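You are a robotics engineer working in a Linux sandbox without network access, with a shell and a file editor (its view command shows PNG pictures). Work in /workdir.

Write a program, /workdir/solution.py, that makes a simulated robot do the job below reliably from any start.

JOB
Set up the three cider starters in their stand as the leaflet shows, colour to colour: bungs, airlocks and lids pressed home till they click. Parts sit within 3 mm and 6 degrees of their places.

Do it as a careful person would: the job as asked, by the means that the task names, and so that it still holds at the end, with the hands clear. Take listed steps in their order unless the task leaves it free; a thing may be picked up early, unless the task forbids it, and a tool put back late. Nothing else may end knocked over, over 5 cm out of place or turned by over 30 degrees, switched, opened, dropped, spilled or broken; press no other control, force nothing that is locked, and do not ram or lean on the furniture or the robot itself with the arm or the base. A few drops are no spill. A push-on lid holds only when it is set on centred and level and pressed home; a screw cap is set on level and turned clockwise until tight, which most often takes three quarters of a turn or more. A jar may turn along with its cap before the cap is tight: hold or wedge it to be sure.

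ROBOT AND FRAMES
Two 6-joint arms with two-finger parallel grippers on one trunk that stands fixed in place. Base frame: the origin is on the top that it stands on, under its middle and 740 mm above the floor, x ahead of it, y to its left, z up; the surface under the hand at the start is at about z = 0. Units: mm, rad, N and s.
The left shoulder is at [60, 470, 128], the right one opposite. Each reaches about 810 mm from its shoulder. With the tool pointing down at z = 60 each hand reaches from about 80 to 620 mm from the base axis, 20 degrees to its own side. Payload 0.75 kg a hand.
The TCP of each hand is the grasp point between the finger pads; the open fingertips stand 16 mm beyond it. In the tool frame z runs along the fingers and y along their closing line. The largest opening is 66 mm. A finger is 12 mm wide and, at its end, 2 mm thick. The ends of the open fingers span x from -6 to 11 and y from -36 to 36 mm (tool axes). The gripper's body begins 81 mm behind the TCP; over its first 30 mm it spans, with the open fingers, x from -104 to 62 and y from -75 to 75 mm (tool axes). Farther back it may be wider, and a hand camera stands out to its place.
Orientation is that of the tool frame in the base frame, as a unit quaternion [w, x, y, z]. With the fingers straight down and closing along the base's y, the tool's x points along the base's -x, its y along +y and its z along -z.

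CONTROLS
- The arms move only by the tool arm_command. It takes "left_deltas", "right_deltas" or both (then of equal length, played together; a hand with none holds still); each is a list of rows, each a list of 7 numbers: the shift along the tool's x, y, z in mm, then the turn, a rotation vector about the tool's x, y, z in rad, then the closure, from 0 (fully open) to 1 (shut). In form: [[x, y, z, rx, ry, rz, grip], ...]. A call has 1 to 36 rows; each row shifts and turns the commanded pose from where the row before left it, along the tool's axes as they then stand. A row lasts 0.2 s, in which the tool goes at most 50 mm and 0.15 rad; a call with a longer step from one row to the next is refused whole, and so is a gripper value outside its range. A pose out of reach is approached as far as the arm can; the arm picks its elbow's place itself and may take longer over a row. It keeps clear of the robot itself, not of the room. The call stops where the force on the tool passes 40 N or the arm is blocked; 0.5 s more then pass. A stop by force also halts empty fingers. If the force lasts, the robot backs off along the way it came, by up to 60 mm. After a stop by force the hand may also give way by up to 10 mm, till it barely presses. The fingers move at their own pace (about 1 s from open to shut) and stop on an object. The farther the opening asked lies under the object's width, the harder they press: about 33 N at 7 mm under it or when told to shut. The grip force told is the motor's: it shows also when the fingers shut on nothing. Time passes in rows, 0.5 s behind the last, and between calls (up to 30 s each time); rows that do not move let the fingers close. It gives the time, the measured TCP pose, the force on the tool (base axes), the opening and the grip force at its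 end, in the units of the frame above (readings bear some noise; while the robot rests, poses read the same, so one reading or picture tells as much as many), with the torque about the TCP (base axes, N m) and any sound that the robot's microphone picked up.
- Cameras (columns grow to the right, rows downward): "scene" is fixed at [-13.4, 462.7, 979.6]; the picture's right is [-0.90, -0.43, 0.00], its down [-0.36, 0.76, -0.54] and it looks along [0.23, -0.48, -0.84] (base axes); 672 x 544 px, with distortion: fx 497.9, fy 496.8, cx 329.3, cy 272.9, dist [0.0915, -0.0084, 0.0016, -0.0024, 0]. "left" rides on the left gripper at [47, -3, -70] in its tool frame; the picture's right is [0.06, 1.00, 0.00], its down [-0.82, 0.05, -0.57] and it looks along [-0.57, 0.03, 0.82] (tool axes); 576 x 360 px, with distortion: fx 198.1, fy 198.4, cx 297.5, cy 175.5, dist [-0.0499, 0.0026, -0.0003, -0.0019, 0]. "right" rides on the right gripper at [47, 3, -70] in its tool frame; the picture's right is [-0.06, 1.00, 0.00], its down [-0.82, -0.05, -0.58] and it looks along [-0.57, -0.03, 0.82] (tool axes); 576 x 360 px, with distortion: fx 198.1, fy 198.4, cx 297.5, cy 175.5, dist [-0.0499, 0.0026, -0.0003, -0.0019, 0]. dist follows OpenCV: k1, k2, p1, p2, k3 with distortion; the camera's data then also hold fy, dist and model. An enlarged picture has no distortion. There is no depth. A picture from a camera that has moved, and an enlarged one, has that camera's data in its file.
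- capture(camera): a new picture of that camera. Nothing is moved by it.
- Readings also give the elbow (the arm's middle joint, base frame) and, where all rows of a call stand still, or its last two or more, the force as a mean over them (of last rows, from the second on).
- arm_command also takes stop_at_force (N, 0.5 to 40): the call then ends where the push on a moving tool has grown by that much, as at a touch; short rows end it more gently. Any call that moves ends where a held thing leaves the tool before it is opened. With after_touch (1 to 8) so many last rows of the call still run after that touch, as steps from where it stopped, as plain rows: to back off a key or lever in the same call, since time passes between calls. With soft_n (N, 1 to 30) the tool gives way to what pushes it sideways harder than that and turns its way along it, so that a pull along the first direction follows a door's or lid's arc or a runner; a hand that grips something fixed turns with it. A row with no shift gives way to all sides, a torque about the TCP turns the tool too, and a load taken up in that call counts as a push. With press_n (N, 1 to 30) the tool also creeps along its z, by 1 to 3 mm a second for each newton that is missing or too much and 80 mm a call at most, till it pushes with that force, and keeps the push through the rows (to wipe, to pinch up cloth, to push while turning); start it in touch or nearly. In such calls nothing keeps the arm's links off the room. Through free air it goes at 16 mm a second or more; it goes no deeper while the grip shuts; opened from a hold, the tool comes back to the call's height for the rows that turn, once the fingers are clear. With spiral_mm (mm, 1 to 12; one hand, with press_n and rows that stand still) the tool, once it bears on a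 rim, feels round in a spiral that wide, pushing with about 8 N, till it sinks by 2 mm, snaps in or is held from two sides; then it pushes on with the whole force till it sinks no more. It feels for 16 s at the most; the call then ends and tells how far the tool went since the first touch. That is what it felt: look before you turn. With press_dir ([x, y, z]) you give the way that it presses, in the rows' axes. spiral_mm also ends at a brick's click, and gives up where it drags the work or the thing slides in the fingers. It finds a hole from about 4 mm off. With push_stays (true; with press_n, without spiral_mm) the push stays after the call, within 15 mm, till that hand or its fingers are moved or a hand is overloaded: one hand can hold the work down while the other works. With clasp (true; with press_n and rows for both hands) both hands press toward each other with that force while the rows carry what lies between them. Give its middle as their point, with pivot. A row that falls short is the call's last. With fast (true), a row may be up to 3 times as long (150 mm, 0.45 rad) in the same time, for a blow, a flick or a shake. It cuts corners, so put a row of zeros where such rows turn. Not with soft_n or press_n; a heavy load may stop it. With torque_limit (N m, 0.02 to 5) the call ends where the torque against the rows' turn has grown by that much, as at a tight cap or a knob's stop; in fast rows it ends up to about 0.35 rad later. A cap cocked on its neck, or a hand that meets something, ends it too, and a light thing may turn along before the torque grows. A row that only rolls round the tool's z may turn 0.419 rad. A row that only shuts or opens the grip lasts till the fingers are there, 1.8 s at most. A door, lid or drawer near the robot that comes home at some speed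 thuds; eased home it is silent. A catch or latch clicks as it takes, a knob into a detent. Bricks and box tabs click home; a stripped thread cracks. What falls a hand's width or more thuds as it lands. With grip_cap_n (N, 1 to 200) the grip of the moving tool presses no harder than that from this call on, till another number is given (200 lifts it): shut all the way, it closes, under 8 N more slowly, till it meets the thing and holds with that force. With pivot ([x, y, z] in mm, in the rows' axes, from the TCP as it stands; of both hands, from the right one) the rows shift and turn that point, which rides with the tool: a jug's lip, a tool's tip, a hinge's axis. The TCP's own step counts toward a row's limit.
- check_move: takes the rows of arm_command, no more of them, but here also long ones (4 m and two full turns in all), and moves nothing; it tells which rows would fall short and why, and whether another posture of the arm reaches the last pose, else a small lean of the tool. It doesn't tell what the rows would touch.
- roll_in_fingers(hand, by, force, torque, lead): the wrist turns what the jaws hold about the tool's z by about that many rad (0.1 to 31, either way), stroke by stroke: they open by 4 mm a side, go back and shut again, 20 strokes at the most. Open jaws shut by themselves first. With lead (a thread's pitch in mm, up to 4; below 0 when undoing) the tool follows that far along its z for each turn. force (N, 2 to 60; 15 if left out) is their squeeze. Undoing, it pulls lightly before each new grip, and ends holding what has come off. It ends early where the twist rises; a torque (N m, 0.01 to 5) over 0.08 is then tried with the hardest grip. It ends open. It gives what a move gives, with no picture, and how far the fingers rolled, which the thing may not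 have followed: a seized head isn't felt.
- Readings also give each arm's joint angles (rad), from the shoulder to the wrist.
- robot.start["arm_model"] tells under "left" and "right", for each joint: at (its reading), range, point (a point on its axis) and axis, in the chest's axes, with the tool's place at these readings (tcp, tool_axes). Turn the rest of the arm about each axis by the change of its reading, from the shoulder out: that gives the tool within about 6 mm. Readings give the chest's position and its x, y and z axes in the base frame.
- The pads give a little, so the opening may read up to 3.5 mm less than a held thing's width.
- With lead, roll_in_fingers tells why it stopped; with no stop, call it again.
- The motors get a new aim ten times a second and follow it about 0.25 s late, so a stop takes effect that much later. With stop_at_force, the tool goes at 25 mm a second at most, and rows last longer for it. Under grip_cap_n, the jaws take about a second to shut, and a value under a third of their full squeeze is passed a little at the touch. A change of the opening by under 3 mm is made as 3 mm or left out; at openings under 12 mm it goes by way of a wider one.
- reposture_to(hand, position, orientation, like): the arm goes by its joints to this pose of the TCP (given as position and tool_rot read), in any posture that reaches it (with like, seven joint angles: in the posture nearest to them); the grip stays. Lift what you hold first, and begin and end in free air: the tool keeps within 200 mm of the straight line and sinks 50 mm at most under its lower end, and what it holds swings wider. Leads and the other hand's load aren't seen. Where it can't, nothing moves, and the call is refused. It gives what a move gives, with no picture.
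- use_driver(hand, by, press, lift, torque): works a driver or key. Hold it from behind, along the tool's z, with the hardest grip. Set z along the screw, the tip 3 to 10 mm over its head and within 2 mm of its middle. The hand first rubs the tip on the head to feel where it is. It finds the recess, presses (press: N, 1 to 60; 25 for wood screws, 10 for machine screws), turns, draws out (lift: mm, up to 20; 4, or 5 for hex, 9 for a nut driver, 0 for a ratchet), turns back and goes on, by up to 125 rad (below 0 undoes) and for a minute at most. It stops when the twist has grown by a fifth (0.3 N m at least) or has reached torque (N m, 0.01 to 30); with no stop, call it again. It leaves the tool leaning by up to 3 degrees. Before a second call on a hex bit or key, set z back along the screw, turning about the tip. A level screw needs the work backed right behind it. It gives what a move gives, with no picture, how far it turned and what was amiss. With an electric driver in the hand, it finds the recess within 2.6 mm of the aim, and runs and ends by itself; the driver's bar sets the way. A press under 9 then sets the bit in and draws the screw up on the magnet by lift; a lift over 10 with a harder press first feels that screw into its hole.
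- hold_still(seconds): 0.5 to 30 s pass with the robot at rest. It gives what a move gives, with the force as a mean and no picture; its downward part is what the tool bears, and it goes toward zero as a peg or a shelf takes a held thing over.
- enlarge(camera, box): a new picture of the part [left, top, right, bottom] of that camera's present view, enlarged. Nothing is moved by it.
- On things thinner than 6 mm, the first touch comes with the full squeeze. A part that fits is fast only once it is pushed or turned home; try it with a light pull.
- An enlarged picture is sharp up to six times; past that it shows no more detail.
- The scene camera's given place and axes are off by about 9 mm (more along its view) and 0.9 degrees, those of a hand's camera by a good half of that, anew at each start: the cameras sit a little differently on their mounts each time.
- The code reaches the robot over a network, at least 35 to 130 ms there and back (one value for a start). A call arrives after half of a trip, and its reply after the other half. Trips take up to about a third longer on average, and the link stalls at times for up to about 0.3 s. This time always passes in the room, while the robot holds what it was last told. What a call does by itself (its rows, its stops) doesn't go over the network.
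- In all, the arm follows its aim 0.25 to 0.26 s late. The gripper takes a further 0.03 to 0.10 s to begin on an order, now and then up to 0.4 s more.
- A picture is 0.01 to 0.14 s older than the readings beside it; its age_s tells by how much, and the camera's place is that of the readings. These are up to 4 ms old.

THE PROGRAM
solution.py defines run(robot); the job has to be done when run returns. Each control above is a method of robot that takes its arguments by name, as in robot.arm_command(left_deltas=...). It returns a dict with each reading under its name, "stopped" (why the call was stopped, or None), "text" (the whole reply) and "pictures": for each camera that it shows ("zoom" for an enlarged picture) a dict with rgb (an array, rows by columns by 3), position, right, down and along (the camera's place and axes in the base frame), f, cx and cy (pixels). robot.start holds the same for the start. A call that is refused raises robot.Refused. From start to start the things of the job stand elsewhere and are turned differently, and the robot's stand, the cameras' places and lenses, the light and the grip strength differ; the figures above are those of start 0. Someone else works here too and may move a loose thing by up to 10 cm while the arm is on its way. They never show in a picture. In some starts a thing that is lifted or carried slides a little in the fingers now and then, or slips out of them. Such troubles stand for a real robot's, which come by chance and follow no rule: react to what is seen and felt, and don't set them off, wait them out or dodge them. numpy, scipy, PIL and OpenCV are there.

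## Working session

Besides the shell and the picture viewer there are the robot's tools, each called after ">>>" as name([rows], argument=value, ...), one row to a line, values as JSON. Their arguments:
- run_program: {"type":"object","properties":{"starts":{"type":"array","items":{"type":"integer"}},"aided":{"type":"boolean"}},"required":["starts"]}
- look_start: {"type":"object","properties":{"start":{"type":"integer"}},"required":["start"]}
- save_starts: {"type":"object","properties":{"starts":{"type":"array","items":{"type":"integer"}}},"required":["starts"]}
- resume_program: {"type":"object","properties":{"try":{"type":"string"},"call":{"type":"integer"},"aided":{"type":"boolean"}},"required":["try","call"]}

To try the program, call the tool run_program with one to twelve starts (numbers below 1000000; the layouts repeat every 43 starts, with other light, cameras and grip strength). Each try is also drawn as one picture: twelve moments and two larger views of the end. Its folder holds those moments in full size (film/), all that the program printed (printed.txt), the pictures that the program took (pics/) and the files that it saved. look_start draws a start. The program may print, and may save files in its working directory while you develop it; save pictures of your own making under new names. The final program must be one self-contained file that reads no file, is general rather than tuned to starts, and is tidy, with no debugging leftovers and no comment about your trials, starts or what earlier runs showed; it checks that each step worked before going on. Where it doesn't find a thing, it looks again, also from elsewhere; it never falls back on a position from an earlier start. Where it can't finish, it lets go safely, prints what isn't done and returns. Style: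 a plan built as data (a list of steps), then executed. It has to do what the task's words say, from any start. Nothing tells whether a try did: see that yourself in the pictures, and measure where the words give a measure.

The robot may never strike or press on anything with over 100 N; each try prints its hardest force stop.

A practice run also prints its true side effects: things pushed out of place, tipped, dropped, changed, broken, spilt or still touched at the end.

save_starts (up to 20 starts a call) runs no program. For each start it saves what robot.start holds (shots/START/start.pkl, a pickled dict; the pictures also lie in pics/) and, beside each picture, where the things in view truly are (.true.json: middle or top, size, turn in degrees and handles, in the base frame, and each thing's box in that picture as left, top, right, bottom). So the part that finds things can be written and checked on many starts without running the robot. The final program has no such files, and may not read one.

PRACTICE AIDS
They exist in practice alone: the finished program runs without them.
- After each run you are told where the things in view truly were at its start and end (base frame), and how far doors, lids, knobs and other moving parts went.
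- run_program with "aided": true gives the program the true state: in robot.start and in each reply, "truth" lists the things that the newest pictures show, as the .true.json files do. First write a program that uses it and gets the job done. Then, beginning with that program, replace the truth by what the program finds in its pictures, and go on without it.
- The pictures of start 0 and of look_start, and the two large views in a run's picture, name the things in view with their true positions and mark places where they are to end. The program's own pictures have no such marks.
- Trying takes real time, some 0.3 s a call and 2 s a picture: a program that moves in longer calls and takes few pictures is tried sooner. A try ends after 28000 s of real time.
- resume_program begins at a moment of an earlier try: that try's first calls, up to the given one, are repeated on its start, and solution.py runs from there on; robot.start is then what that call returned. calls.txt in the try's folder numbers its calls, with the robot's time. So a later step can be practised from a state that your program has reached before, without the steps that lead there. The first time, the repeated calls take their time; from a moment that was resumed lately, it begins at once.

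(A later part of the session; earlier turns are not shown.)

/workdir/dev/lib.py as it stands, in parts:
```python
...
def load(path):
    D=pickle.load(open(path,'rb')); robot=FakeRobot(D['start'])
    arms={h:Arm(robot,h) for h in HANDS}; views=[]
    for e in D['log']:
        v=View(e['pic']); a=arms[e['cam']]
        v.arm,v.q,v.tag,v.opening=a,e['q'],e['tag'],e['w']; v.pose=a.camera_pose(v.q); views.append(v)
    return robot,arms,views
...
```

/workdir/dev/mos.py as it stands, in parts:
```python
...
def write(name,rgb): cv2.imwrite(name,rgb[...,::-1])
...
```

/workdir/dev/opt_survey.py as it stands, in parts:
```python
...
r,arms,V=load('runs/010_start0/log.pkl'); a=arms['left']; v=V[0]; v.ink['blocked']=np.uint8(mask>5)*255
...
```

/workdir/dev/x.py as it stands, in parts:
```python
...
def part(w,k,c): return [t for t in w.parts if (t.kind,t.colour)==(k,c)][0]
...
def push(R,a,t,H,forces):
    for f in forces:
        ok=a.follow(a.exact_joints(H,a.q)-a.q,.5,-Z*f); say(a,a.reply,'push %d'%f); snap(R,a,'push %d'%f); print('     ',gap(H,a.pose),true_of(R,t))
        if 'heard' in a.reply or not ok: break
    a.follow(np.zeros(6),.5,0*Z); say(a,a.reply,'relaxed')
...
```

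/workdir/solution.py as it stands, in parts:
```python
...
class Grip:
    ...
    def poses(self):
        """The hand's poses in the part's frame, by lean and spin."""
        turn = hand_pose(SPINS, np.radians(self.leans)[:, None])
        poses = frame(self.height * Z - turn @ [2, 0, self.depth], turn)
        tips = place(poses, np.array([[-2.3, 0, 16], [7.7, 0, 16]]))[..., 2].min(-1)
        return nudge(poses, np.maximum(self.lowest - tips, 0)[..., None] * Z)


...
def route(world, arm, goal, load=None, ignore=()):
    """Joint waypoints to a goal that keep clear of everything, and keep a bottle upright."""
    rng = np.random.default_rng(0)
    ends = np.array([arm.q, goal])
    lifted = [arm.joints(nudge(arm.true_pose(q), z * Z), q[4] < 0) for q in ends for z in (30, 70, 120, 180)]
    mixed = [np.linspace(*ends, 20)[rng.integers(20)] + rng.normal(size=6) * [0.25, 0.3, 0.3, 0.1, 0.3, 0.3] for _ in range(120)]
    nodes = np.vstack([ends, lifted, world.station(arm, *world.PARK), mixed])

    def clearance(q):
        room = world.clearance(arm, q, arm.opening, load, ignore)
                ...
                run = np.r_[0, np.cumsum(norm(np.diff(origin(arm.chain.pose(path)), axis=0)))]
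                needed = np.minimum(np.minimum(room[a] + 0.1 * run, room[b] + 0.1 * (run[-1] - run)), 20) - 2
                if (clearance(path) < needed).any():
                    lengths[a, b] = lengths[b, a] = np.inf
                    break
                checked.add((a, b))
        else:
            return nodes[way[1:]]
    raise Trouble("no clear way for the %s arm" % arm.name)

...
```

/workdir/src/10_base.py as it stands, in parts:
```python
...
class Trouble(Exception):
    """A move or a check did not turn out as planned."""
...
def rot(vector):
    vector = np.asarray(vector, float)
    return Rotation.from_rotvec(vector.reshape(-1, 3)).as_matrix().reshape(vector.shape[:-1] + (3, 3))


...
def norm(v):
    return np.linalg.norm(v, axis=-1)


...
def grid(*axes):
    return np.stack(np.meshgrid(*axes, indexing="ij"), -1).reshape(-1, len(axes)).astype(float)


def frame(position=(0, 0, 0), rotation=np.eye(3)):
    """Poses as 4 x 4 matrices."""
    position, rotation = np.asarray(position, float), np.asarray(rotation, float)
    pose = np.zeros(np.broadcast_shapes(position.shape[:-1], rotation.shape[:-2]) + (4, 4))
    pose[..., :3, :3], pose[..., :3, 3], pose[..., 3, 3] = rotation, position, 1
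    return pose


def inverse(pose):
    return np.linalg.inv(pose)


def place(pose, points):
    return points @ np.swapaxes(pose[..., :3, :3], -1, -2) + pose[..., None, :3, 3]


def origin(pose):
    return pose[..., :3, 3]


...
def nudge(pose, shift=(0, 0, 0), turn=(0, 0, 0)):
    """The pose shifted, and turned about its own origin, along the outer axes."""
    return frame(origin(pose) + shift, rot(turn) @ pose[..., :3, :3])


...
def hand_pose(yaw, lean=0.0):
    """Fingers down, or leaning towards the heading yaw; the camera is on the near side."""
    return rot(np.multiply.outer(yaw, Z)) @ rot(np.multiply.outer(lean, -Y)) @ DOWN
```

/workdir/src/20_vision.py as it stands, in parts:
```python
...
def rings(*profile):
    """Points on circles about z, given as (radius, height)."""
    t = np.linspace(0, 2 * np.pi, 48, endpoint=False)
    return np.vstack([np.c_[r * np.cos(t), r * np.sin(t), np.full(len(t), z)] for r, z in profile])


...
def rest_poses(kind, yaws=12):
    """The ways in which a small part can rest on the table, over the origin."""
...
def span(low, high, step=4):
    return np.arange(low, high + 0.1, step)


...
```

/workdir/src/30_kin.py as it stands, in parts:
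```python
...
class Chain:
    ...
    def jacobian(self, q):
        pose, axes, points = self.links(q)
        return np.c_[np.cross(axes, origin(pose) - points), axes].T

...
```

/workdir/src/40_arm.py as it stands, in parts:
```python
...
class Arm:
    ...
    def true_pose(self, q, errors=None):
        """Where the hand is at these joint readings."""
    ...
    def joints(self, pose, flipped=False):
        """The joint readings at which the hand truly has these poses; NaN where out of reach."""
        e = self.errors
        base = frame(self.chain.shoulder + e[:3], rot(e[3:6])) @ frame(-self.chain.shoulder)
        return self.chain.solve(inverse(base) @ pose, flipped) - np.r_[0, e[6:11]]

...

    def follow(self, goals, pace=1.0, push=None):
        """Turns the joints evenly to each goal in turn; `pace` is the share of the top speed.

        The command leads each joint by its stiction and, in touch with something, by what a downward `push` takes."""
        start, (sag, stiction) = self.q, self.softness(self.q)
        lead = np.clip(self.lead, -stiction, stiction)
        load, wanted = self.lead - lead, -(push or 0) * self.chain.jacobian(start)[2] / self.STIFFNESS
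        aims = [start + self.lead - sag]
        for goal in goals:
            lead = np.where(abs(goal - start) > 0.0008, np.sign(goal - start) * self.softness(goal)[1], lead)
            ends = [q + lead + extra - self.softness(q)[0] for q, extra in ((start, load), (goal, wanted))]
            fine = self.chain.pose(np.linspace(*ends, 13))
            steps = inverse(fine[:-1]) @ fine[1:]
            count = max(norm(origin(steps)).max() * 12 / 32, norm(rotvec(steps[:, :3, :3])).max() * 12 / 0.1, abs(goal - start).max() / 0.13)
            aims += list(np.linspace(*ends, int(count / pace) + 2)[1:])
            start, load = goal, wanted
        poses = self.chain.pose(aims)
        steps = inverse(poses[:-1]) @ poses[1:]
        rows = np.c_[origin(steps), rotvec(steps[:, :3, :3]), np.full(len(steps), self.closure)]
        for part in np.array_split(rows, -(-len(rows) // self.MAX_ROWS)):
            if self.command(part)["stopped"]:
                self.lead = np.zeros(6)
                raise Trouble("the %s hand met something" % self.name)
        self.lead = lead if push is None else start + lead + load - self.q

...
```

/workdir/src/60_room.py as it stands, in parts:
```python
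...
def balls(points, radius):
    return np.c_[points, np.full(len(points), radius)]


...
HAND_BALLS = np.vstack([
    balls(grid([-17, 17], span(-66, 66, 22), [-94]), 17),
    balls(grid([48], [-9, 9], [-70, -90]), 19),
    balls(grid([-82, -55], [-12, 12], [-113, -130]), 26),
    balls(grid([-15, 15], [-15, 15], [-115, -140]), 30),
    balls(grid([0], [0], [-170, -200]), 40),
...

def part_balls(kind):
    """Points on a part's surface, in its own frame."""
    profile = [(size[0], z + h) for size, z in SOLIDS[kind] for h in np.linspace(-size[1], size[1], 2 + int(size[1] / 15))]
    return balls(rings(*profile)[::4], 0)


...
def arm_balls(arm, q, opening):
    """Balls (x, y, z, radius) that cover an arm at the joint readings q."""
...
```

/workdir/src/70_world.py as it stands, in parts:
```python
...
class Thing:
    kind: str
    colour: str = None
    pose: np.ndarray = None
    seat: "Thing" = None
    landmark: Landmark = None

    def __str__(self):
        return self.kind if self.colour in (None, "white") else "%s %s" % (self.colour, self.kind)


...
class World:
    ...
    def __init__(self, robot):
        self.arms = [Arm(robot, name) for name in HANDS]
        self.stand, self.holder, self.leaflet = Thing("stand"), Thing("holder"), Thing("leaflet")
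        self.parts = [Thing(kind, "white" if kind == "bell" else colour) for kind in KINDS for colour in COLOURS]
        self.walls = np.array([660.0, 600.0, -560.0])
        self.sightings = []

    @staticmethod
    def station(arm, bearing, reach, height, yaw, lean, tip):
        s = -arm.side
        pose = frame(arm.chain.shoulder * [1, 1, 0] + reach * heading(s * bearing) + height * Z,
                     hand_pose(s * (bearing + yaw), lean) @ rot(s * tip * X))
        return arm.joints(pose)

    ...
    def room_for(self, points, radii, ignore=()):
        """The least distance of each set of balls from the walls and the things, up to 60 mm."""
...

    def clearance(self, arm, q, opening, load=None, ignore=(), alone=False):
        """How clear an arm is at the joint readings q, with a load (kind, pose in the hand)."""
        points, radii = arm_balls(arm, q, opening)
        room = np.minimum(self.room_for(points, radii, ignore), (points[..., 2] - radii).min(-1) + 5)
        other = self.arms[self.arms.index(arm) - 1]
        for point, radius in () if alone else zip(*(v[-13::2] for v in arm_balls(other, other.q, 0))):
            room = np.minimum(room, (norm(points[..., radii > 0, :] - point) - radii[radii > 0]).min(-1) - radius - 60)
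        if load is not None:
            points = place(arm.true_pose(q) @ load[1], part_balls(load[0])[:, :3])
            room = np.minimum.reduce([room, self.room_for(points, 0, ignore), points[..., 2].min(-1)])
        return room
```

View /tmp/m.png

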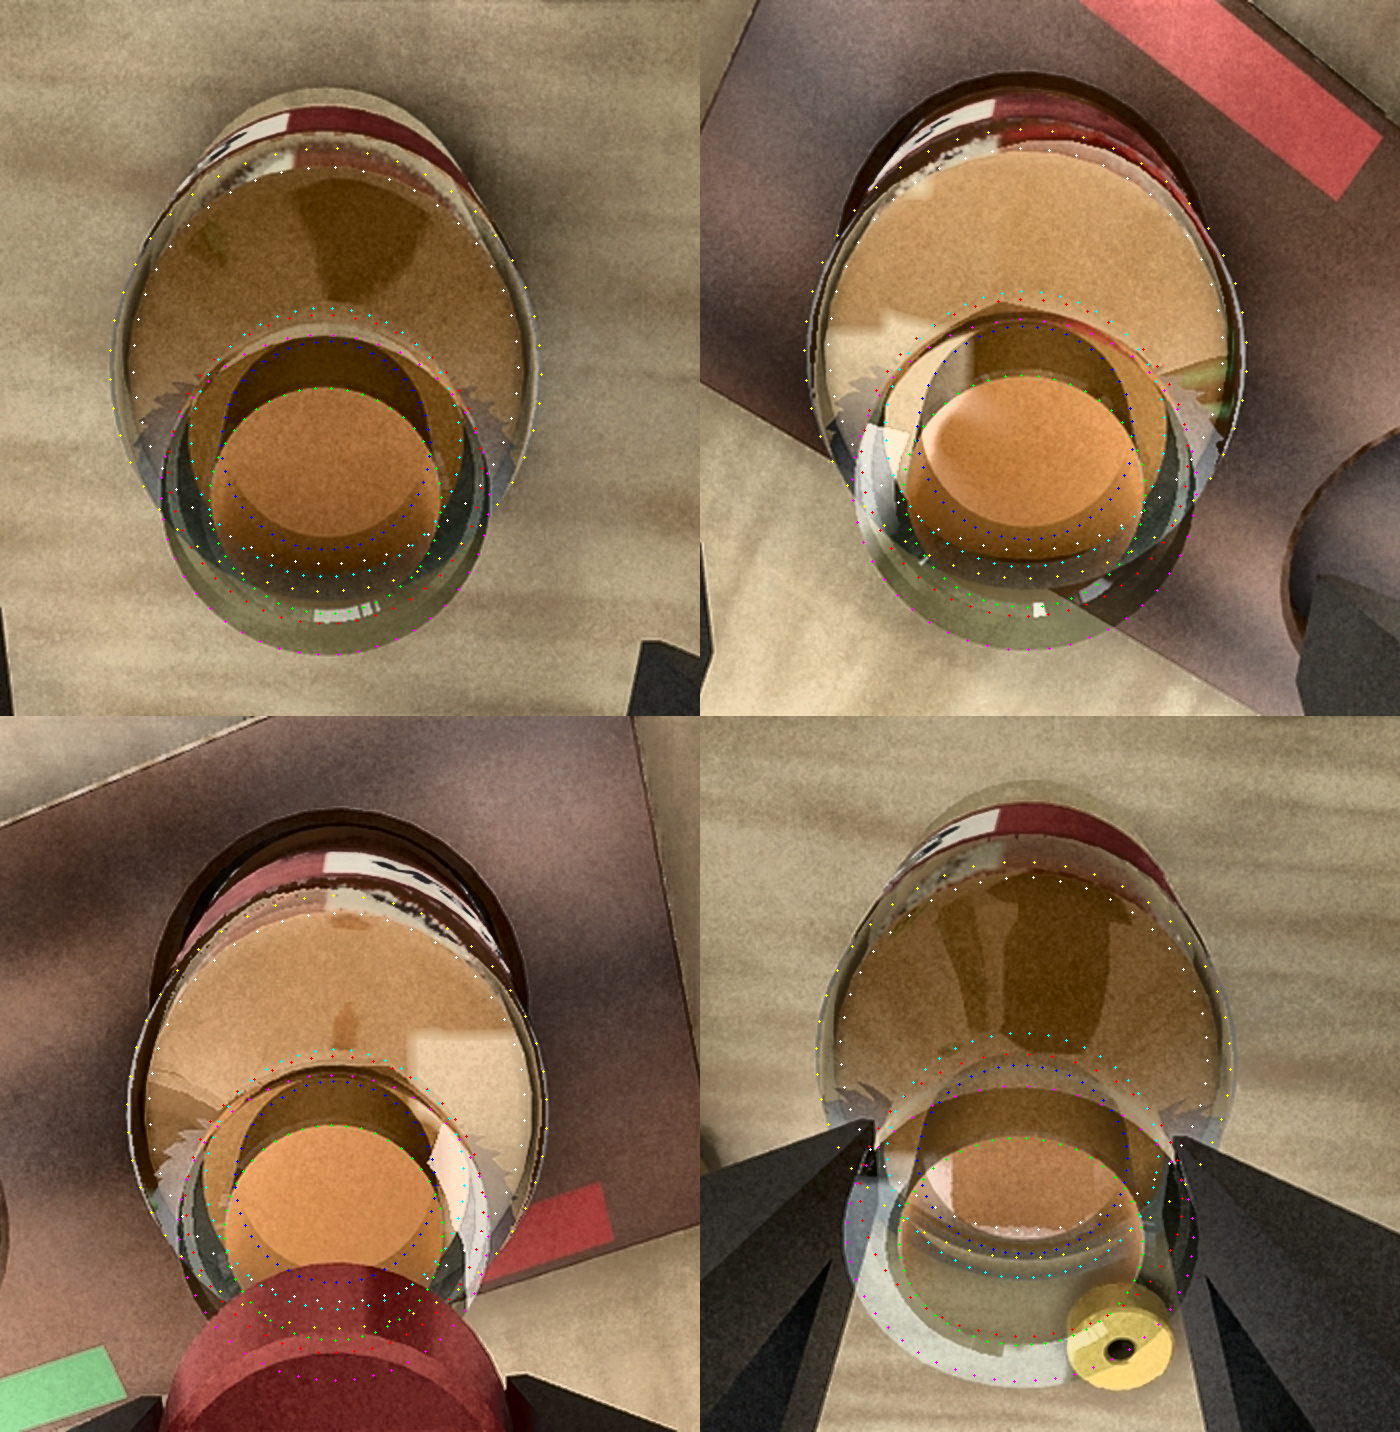

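```bash
cd /workdir && cat > src/80_plan.py <<'EOF'


# ---------------------------------------------------------------- planning

@dataclass
class Grip:
    """How the fingers meet a part.  Heights are along the part's axis, from its middle."""
    opening: float     # of the fingers as they come and go
    squeeze: float     # with none, the fingertips rest on the part's top
    height: float
    depth: float       # how far beyond the TCP the fingers meet the part
    lowest: float      # the fingertips stay above this height
    leans: tuple       # degrees between the fingers and the part's axis, the best one first

    def hands(self):
        """The hand's poses in the part's frame, by lean and spin."""
        leans = np.radians(self.leans)[:, None]
        turn = hand_pose(SPINS, leans)
        touch = np.multiply.outer(2.5 + (0 if self.squeeze else 5) * np.sign(leans), X) + self.depth * Z
        poses = frame(self.height * Z - (turn @ touch[..., None])[..., 0], turn)
        tips = place(poses, np.array([[-2.3, 0, 16], [7.7, 0, 16]]))[..., 2].min(-1)
        return nudge(poses, np.maximum(self.lowest - tips, 0)[..., None] * Z)


SPINS = np.radians(span(0, 345, 15))
STEEP = (12, 0, 25, -12, 38, -25, 50, 60)
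GRIPS = {
    "bottle": Grip(52, 200, 57, 3, 41, STEEP),
    "bung": Grip(49, 10, 7, 9, 1, STEEP),
    "airlock": Grip(50, 200, 12, 5, -12, (55, 65, 78, 90, 30, 12, 105, 120)),
    "bell": Grip(38, 10, 13, 11, 7, STEEP),
    "lid": Grip(57, 10, 1, 11, -3.3, STEEP),
}
PRESSES = {
    "bung": Grip(18, 0, 13, 16, 13, STEEP),
    "airlock": Grip(50, 200, 22, 5, -12, STEEP),
    "lid": Grip(20, 0, 5.5, 16, 5.5, STEEP),
}
HOVER = 55
LEAN_COST = 0.25
RELAY_COST = 2.5


@dataclass
class Way:
    """A way to hold a part at a pose: the hand's pose in the part's frame, and the joint readings above it."""
    cost: float
    arm: Arm
    pose: np.ndarray
    hand: np.ndarray
    above: np.ndarray


def ways(world, arm, thing, pose, hands, opening):
    """For each row of hand poses, the best way to hold a thing at a pose; its cost is infinite if there is none."""
    poses = np.repeat((pose @ hands)[..., None, :, :], 2, -3)
    q, above = (arm.joints(nudge(poses, z * Z), np.array([False, True])) for z in (0, HOVER))
    both = np.stack([q, above])
    room, wrist = arm.chain.room(both).min(0), np.nan_to_num(abs(both[..., 4]).min(0))
    good = (room > 0.07) & (wrist > 0.25) & (np.nan_to_num(abs(q - above)).max(-1) < 0.7) & (abs(poses[..., 2, 1]) < 0.12)
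    cost = np.full(room.shape, np.inf)
    if good.any():
        clear = world.clearance(arm, np.linspace(q[good], above[good], 3), opening, [thing]).min(0)
        cost[good] = (np.where(clear > 2.5, (np.maximum(8 - clear, 0) / 3) ** 2 - clear / 100, np.inf)
                      + (np.maximum(0.35 - room[good], 0) / 0.2) ** 2 + (np.maximum(0.7 - wrist[good], 0) / 0.4) ** 2
                      + abs(q[good]) @ [0, 0, 0, 0.3, 0, 0.1] + 0.3 * (q[good][:, 4] < 0)
                      + 0.5 * arm.give(q[good]) + world.dither(good.sum()))
    best = [np.unravel_index(np.argmin(row), row.shape) for row in cost]
    return [Way(cost[k][spin, flip], arm, pose, hands[k, spin], above[k, spin, flip]) for k, (spin, flip) in enumerate(best)]


def costs(options):
    return np.array([way.cost for way in options])


def grip_ways(world, arm, thing, pose, grip):
    options = ways(world, arm, thing, pose, grip.hands(), grip.opening)
    for k, way in enumerate(options):
        way.cost += LEAN_COST * k
    return options


def free_poses(world, thing, arms, count=8):
    """Poses on the free table that suit these arms."""
    spots = grid(span(-20, 600, 20), span(-600, 600, 20), [10])
    room = world.room_for(spots[:, None] + np.multiply.outer([0, 100], Z), np.array([35, 50]), [thing])
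    score = sum(((norm((spots - arm.chain.shoulder)[:, :2]) - 370) / 100) ** 2 for arm in arms) - np.minimum(room, 30) / 15
    score[room < 12] = np.inf
    for _ in range(count):
        spot = spots[np.argmin(score)]
        if score.min() < np.inf:
            yield from (nudge(pose, spot * [1, 1, 0]) for pose in rest_poses(thing.kind, 6))
        score[norm(spots - spot) < 70] = np.inf


def plan_move(world, thing, goal, holds):
    """The best way to take a thing towards its goal: straight there, or to a place on the table first.

    Each hold is an arm, rows of hand poses and the cost of each row.  Gives the row and the way to put it."""
    grip, best = GRIPS[thing.kind], (np.inf, None, None)

    def consider(arm, hands, before, pose, after):
        nonlocal best
        options = ways(world, arm, thing, pose, hands, grip.opening)
        total = before + costs(options) + after
        if total.min() < best[0]:
            best = (total.min(), np.argmin(total), options[np.argmin(total)])

    for arm, hands, before in holds:
        consider(arm, hands, before, goal, 0 if arm.held else LEAN_COST * np.arange(len(hands)))
    for second in world.arms if goal is not None else ():
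        last = costs(grip_ways(world, second, thing, goal, grip))
        for arm, hands, before in holds:
            if before.min() + RELAY_COST + last.min() + 1 < best[0]:
                for pose in free_poses(world, thing, (arm, second)):
                    after = RELAY_COST + (costs(ways(world, second, thing, pose, grip.hands(), grip.opening)) + last).min()
                    if before.min() + after < best[0]:
                        consider(arm, hands, before, pose, after)
    if best[2] is None:
        raise Trouble("no way to move the %s" % thing)
    return best[1:]


def plan_pick(world, thing, goal):
    grip = GRIPS[thing.kind]
    picks = {arm: ways(world, arm, thing, thing.pose, grip.hands(), grip.opening) for arm in world.arms}
    row, put = plan_move(world, thing, goal, [(arm, grip.hands(), costs(picks[arm])) for arm in world.arms])
    return picks[put.arm][row]


def held_hands(arm):
    """The poses of a hand about the axis of the part that it holds."""
    return (frame(rotation=rot(SPINS[:, None] * Z)) @ inverse(arm.in_hand))[None]


def plan_put(world, arm, goal):
    return plan_move(world, arm.held, goal, [(arm, held_hands(arm), np.zeros(1))])[1]


def plan_press(world, thing):
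    way = min((way for arm in world.arms for way in grip_ways(world, arm, thing, thing.pose, PRESSES[thing.kind])),
              key=lambda way: way.cost)
    if way.cost == np.inf:
        raise Trouble("no way to press the %s" % thing)
    return way


def route(world, arm, goal):
    """Joint waypoints to a goal that keep clear of everything, and keep a bottle upright."""
    ends = np.array([arm.q, goal])
    lifted = [arm.joints(nudge(arm.true_pose(q), z * Z), q[4] < 0) for q in ends for z in (30, 70, 120, 180)]
    mixed = np.linspace(*ends, 160) + world.random.normal(size=(160, 6)) * [0.25, 0.3, 0.3, 0.1, 0.3, 0.3]
    nodes = np.vstack([ends, lifted, world.station(arm, *world.PARK), mixed])
    nodes = nodes[(arm.chain.room(nodes) > 0.05) | (np.arange(len(nodes)) < 2)]
    room = world.travel_room(arm, nodes)
    nodes, room = (v[(room > 15) | (np.arange(len(room)) < 2)] for v in (nodes, room))
    lengths = norm((nodes[:, None] - nodes) * [2, 2, 2, 0.7, 1, 0.4]) + 0.3
    checked = set()
    for _ in range(600):
        _, previous = dijkstra(lengths, indices=0, return_predecessors=True)
        if previous[1] < 0:
            break
        way = [1]
        while way[0]:
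            way.insert(0, previous[way[0]])
        for a, b in zip(way, way[1:]):
            if (a, b) not in checked:
                path = np.linspace(nodes[a], nodes[b], int(lengths[a, b] * 14) + 3)
                run = np.r_[0, np.cumsum(norm(np.diff(origin(arm.chain.pose(path)), axis=0)))]
                needed = np.minimum(np.minimum(room[a] + 0.1 * run, room[b] + 0.1 * (run[-1] - run)), 22) - 2
                if (world.travel_room(arm, path) < needed).any():
                    lengths[a, b] = lengths[b, a] = np.inf
                    break
                checked.add((a, b))
        else:
            return nodes[way[1:]]
    raise Trouble("no clear way for the %s arm" % arm.name)
EOF
python3 - <<'EOF'
import re
p='/workdir/src/70_world.py'; s=open(p).read()
i=s.index('    def clearance(self')
s=s[:i]+'''    def clearance(self, arm, q, opening, ignore=()):
        """How clear of the table and the things an arm is at the joint readings q."""
        points, radii = arm_balls(arm, q, opening)
        return np.minimum(self.room_for(points, radii, ignore), (points[..., 2] - radii).min(-1) + 5)

    def travel_room(self, arm, q):
        """How clear an arm and its load are, also of the other arm; below zero where a bottle would tip."""
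        room = self.clearance(arm, q, arm.opening)
        other = self.other(arm)
        (points, radii), (far, sizes) = ((p[..., -len(HAND_BALLS) - 7::2, :], r[-len(HAND_BALLS) - 7::2])
                                         for p, r in (arm_balls(arm, q, 0), arm_balls(other, other.q, 0)))
        room = np.minimum(room, (norm(points[..., None, :] - far) - radii[:, None] - sizes).min((-1, -2)) - 60)
        if arm.held:
            pose = arm.true_pose(q) @ arm.in_hand
            points = place(pose, surface(arm.held.kind))
            room = np.minimum.reduce([room, self.room_for(points, 0), points[..., 2].min(-1)])
            if arm.held.kind == "bottle":
                room[pose[..., 2, 2] < min(np.cos(0.25), (arm.pose @ arm.in_hand)[2, 2] - 0.005)] = -100
        return room

    def other(self, arm):
        return self.arms[self.arms.index(arm) - 1]

    def dither(self, count):
        """Small random costs that grow with each mishap, so that a second try differs from the first."""
        return self.random.random(count) * min(self.mishaps, 3)
'''
s=s.replace('''        self.sightings = []

    @staticmethod''','''        self.sightings = []
        self.sockets = {}
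        self.random = np.random.default_rng(0)
        self.mishaps = 0

    @staticmethod''')
s=s.replace('''    seat: "Thing" = None
    landmark: Landmark = None
''','''    starter: str = None       # the colour of the starter in which it sits
    home: bool = False
''')
open(p,'w').write(s)
p='/workdir/src/60_room.py'; s=open(p).read()
s=s.replace('def part_balls(kind):','def surface(kind):').replace('return balls(rings(*profile)[::4], 0)','return rings(*profile)[::4]')
open(p,'w').write(s)
p='/workdir/src/30_kin.py'; s=open(p).read()
s=s.replace('''        return np.c_[np.cross(axes, origin(pose) - points), axes].T''','''        return np.swapaxes(np.concatenate([np.cross(axes, origin(pose)[..., None, :] - points), axes], -1), -1, -2)''')
open(p,'w').write(s)
p='/workdir/src/40_arm.py'; s=open(p).read()
s=s.replace('''    def follow(self''','''    def give(self, q):
        """How far the hand gives way to each newton of a vertical push."""
        slope = self.chain.jacobian(q)
        return norm((slope[..., :3, :] * slope[..., 2:3, :] / self.STIFFNESS).sum(-1))

    def follow(self''')
open(p,'w').write(s)
EOF
python3 - <<'EOF'
import pickle,json,glob
s=pickle.load(open('/workdir/shots/3/start.pkl','rb')); print(s.keys())
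print(glob.glob('/workdir/shots/3/*')+glob.glob('/workdir/shots/3/pics/*'))
for f in glob.glob('/workdir/shots/3/**/*scene*.true.json',recursive=True):
    d=json.load(open(f)); print(str(d)[:1500])
EOF
cat dev/opt_survey.py | head -20
```

```text
dict_keys(['stopped', 'text', 't', 'left_position', 'left_tool_rot', 'left_force', 'left_moment', 'left_gripper_width', 'left_finger_force', 'left_joint angles', 'left_elbow', 'right_position', 'right_tool_rot', 'right_force', 'right_moment', 'right_gripper_width', 'right_finger_force', 'right_joint angles', 'right_elbow', 'chest position', 'chest axes', 'pictures', 'arm_model'])
['/workdir/shots/3/start.pkl', '/workdir/shots/3/pics', '/workdir/shots/3/pics/000_scene.png', '/workdir/shots/3/pics/000_left.json', '/workdir/shots/3/pics/000_left.png', '/workdir/shots/3/pics/000_scene.json', '/workdir/shots/3/pics/000_scene.true.json', '/workdir/shots/3/pics/000_right.true.json', '/workdir/shots/3/pics/000_right.png', '/workdir/shots/3/pics/000_left.true.json', '/workdir/shots/3/pics/000_right.json']
{'time_s': 0.0, 'things': [{'name': 'bottle stand', 'centre': [383.0, 128.0, 16.0], 'size': [300.0, 96.0, 32.0], 'yaw': -90.0, 'tilt': 0, 'foot_top_z': [0.0, 32.0], 'box': [268, 149, 387, 263]}, {'name': 'yellow starter bottle', 'centre': [512.0, 353.0, 61.0], 'size': [56.0, 56.0, 122.0], 'yaw': -78.0, 'tilt': 0, 'foot_top_z': [0.0, 122.0], 'box': [184, 195, 220, 238]}, {'name': 'float bell', 'centre': [463.0, 57.0, 17.0], 'size': [22.0, 22.0, 34.0], 'yaw': 143.0, 'tilt': 0, 'foot_top_z': [0.0, 34.0], 'box': [318, 154, 328, 170]}, {'name': 'green starter bottle', 'centre': [321.0, 586.0, 61.0], 'size': [56.0, 56.0, 122.0], 'yaw': 124.0, 'tilt': 0, 'foot_top_z': [0.0, 122.0], 'box': [139, 341, 182, 375]}, {'name': 'float bell', 'centre':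 [615.0, -60.0, 17.0], 'size': [22.0, 22.0, 34.0], 'yaw': -23.0, 'tilt': 0, 'foot_top_z': [0.0, 34.0], 'box': [315, 82, 324, 98]}, {'name': 'red starter bottle', 'centre': [599.0, 568.0, 61.0], 'size': [56.0, 56.0, 122.0], 'yaw': -122.0, 'tilt': 0, 'foot_top_z': [0.0, 122.0], 'box': [63, 228, 113, 269]}, {'name': 'float bell', 'centre': [510.0, -177.0, 17.0], 'size': [22.0, 22.0, 34.0], 'yaw': 35.0, 'tilt': 0, 'foot_top_z': [0.0, 34.0], 'box': [380, 84, 390, 100]}, {'name': 'yellow bung', 'centre': [89.0, 332.0, 13.0], 'size': [33.0, 31.0, 26.0], 'yaw': -25.0, 'tilt': 0, 'foot_top_z': [0.0, 26.0], 'box': [329, 357, 346, 374]}, {'name': 'yellow airlock', 'centre': [500.0, -19.0, 17.0], 'size': [34.0, 34.0, 66.0], 'yaw': 156.0, 'tilt': 90, 'foot_
exec(open('/workdir/dev/lib.py').read())
np.set_printoptions(suppress=True,linewidth=200)
mask=0
for st in range(12):
    r,arms,V=load(f'runs/010_start{st}/log.pkl')
    for h in HANDS: mask=mask+(np.median([v.ink['blocked'] for v in V if v.tag=='s' and v.arm.name==h],0)>0)
r,arms,V=load('runs/010_start0/log.pkl'); a=arms['left']; v=V[0]; v.ink['blocked']=np.uint8(mask>5)*255
xs,ys=span(10,660,25),span(-625,625,25); cells=grid(xs,ys,[0])
valid=(norm(cells[:,:2])>75)&(norm(abs(cells[:,:2])-[60,470])>130)
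wt=valid*np.where(abs(cells[:,1])>520,.5,1)*np.where(cells[:,0]>600,.5,1)
hand=np.array([[x,y,z] for x,ys_,z in[(0,36,16),(62,20,-70),(30,75,-90),(-30,75,-90),(-104,45,-95),(-104,45,-135),(40,40,-160)] for y in(-ys_,ys_)])
rng=np.random.default_rng(0); C=[]
def P(az,r,z,yaw,lean,tip): return frame(a.chain.shoulder*[1,1,0]+r*heading(-az)+z*Z,hand_pose(-(az+yaw),lean)@rot(X*tip*-1))
while len(C)<4000:
    s=np.round([rng.uniform(0,1.75),rng.uniform(180,480),rng.uniform(180,340),rng.uniform(-2.2,2.2),rng.uniform(-.6,.5),rng.uniform(-.3,.3)],1); s[1:3]=np.round(s[1:3],-1)
    T=P(*s); q=a.joints(T)
    if a.chain.room(q)<.2 or q[4]<.6 or abs(q[3])>.7: continue
    p=place(T,hand)
    if (p[:,2].min()<175) or (p[:,1]>540).any() or (p[:,1]<20).any() or ((p[:,0]>400+.25*p[:,2])&(p[:,2]<320)).any() or p[:,0].max()>560 or norm(p[:,:2]).min()<140 or norm(p[:,:2]-[60,470]).min()<150: continue
    v.pose=T@a.mount; c=origin(v.pose); d=norm(c-cells); el=c[2]/d
```

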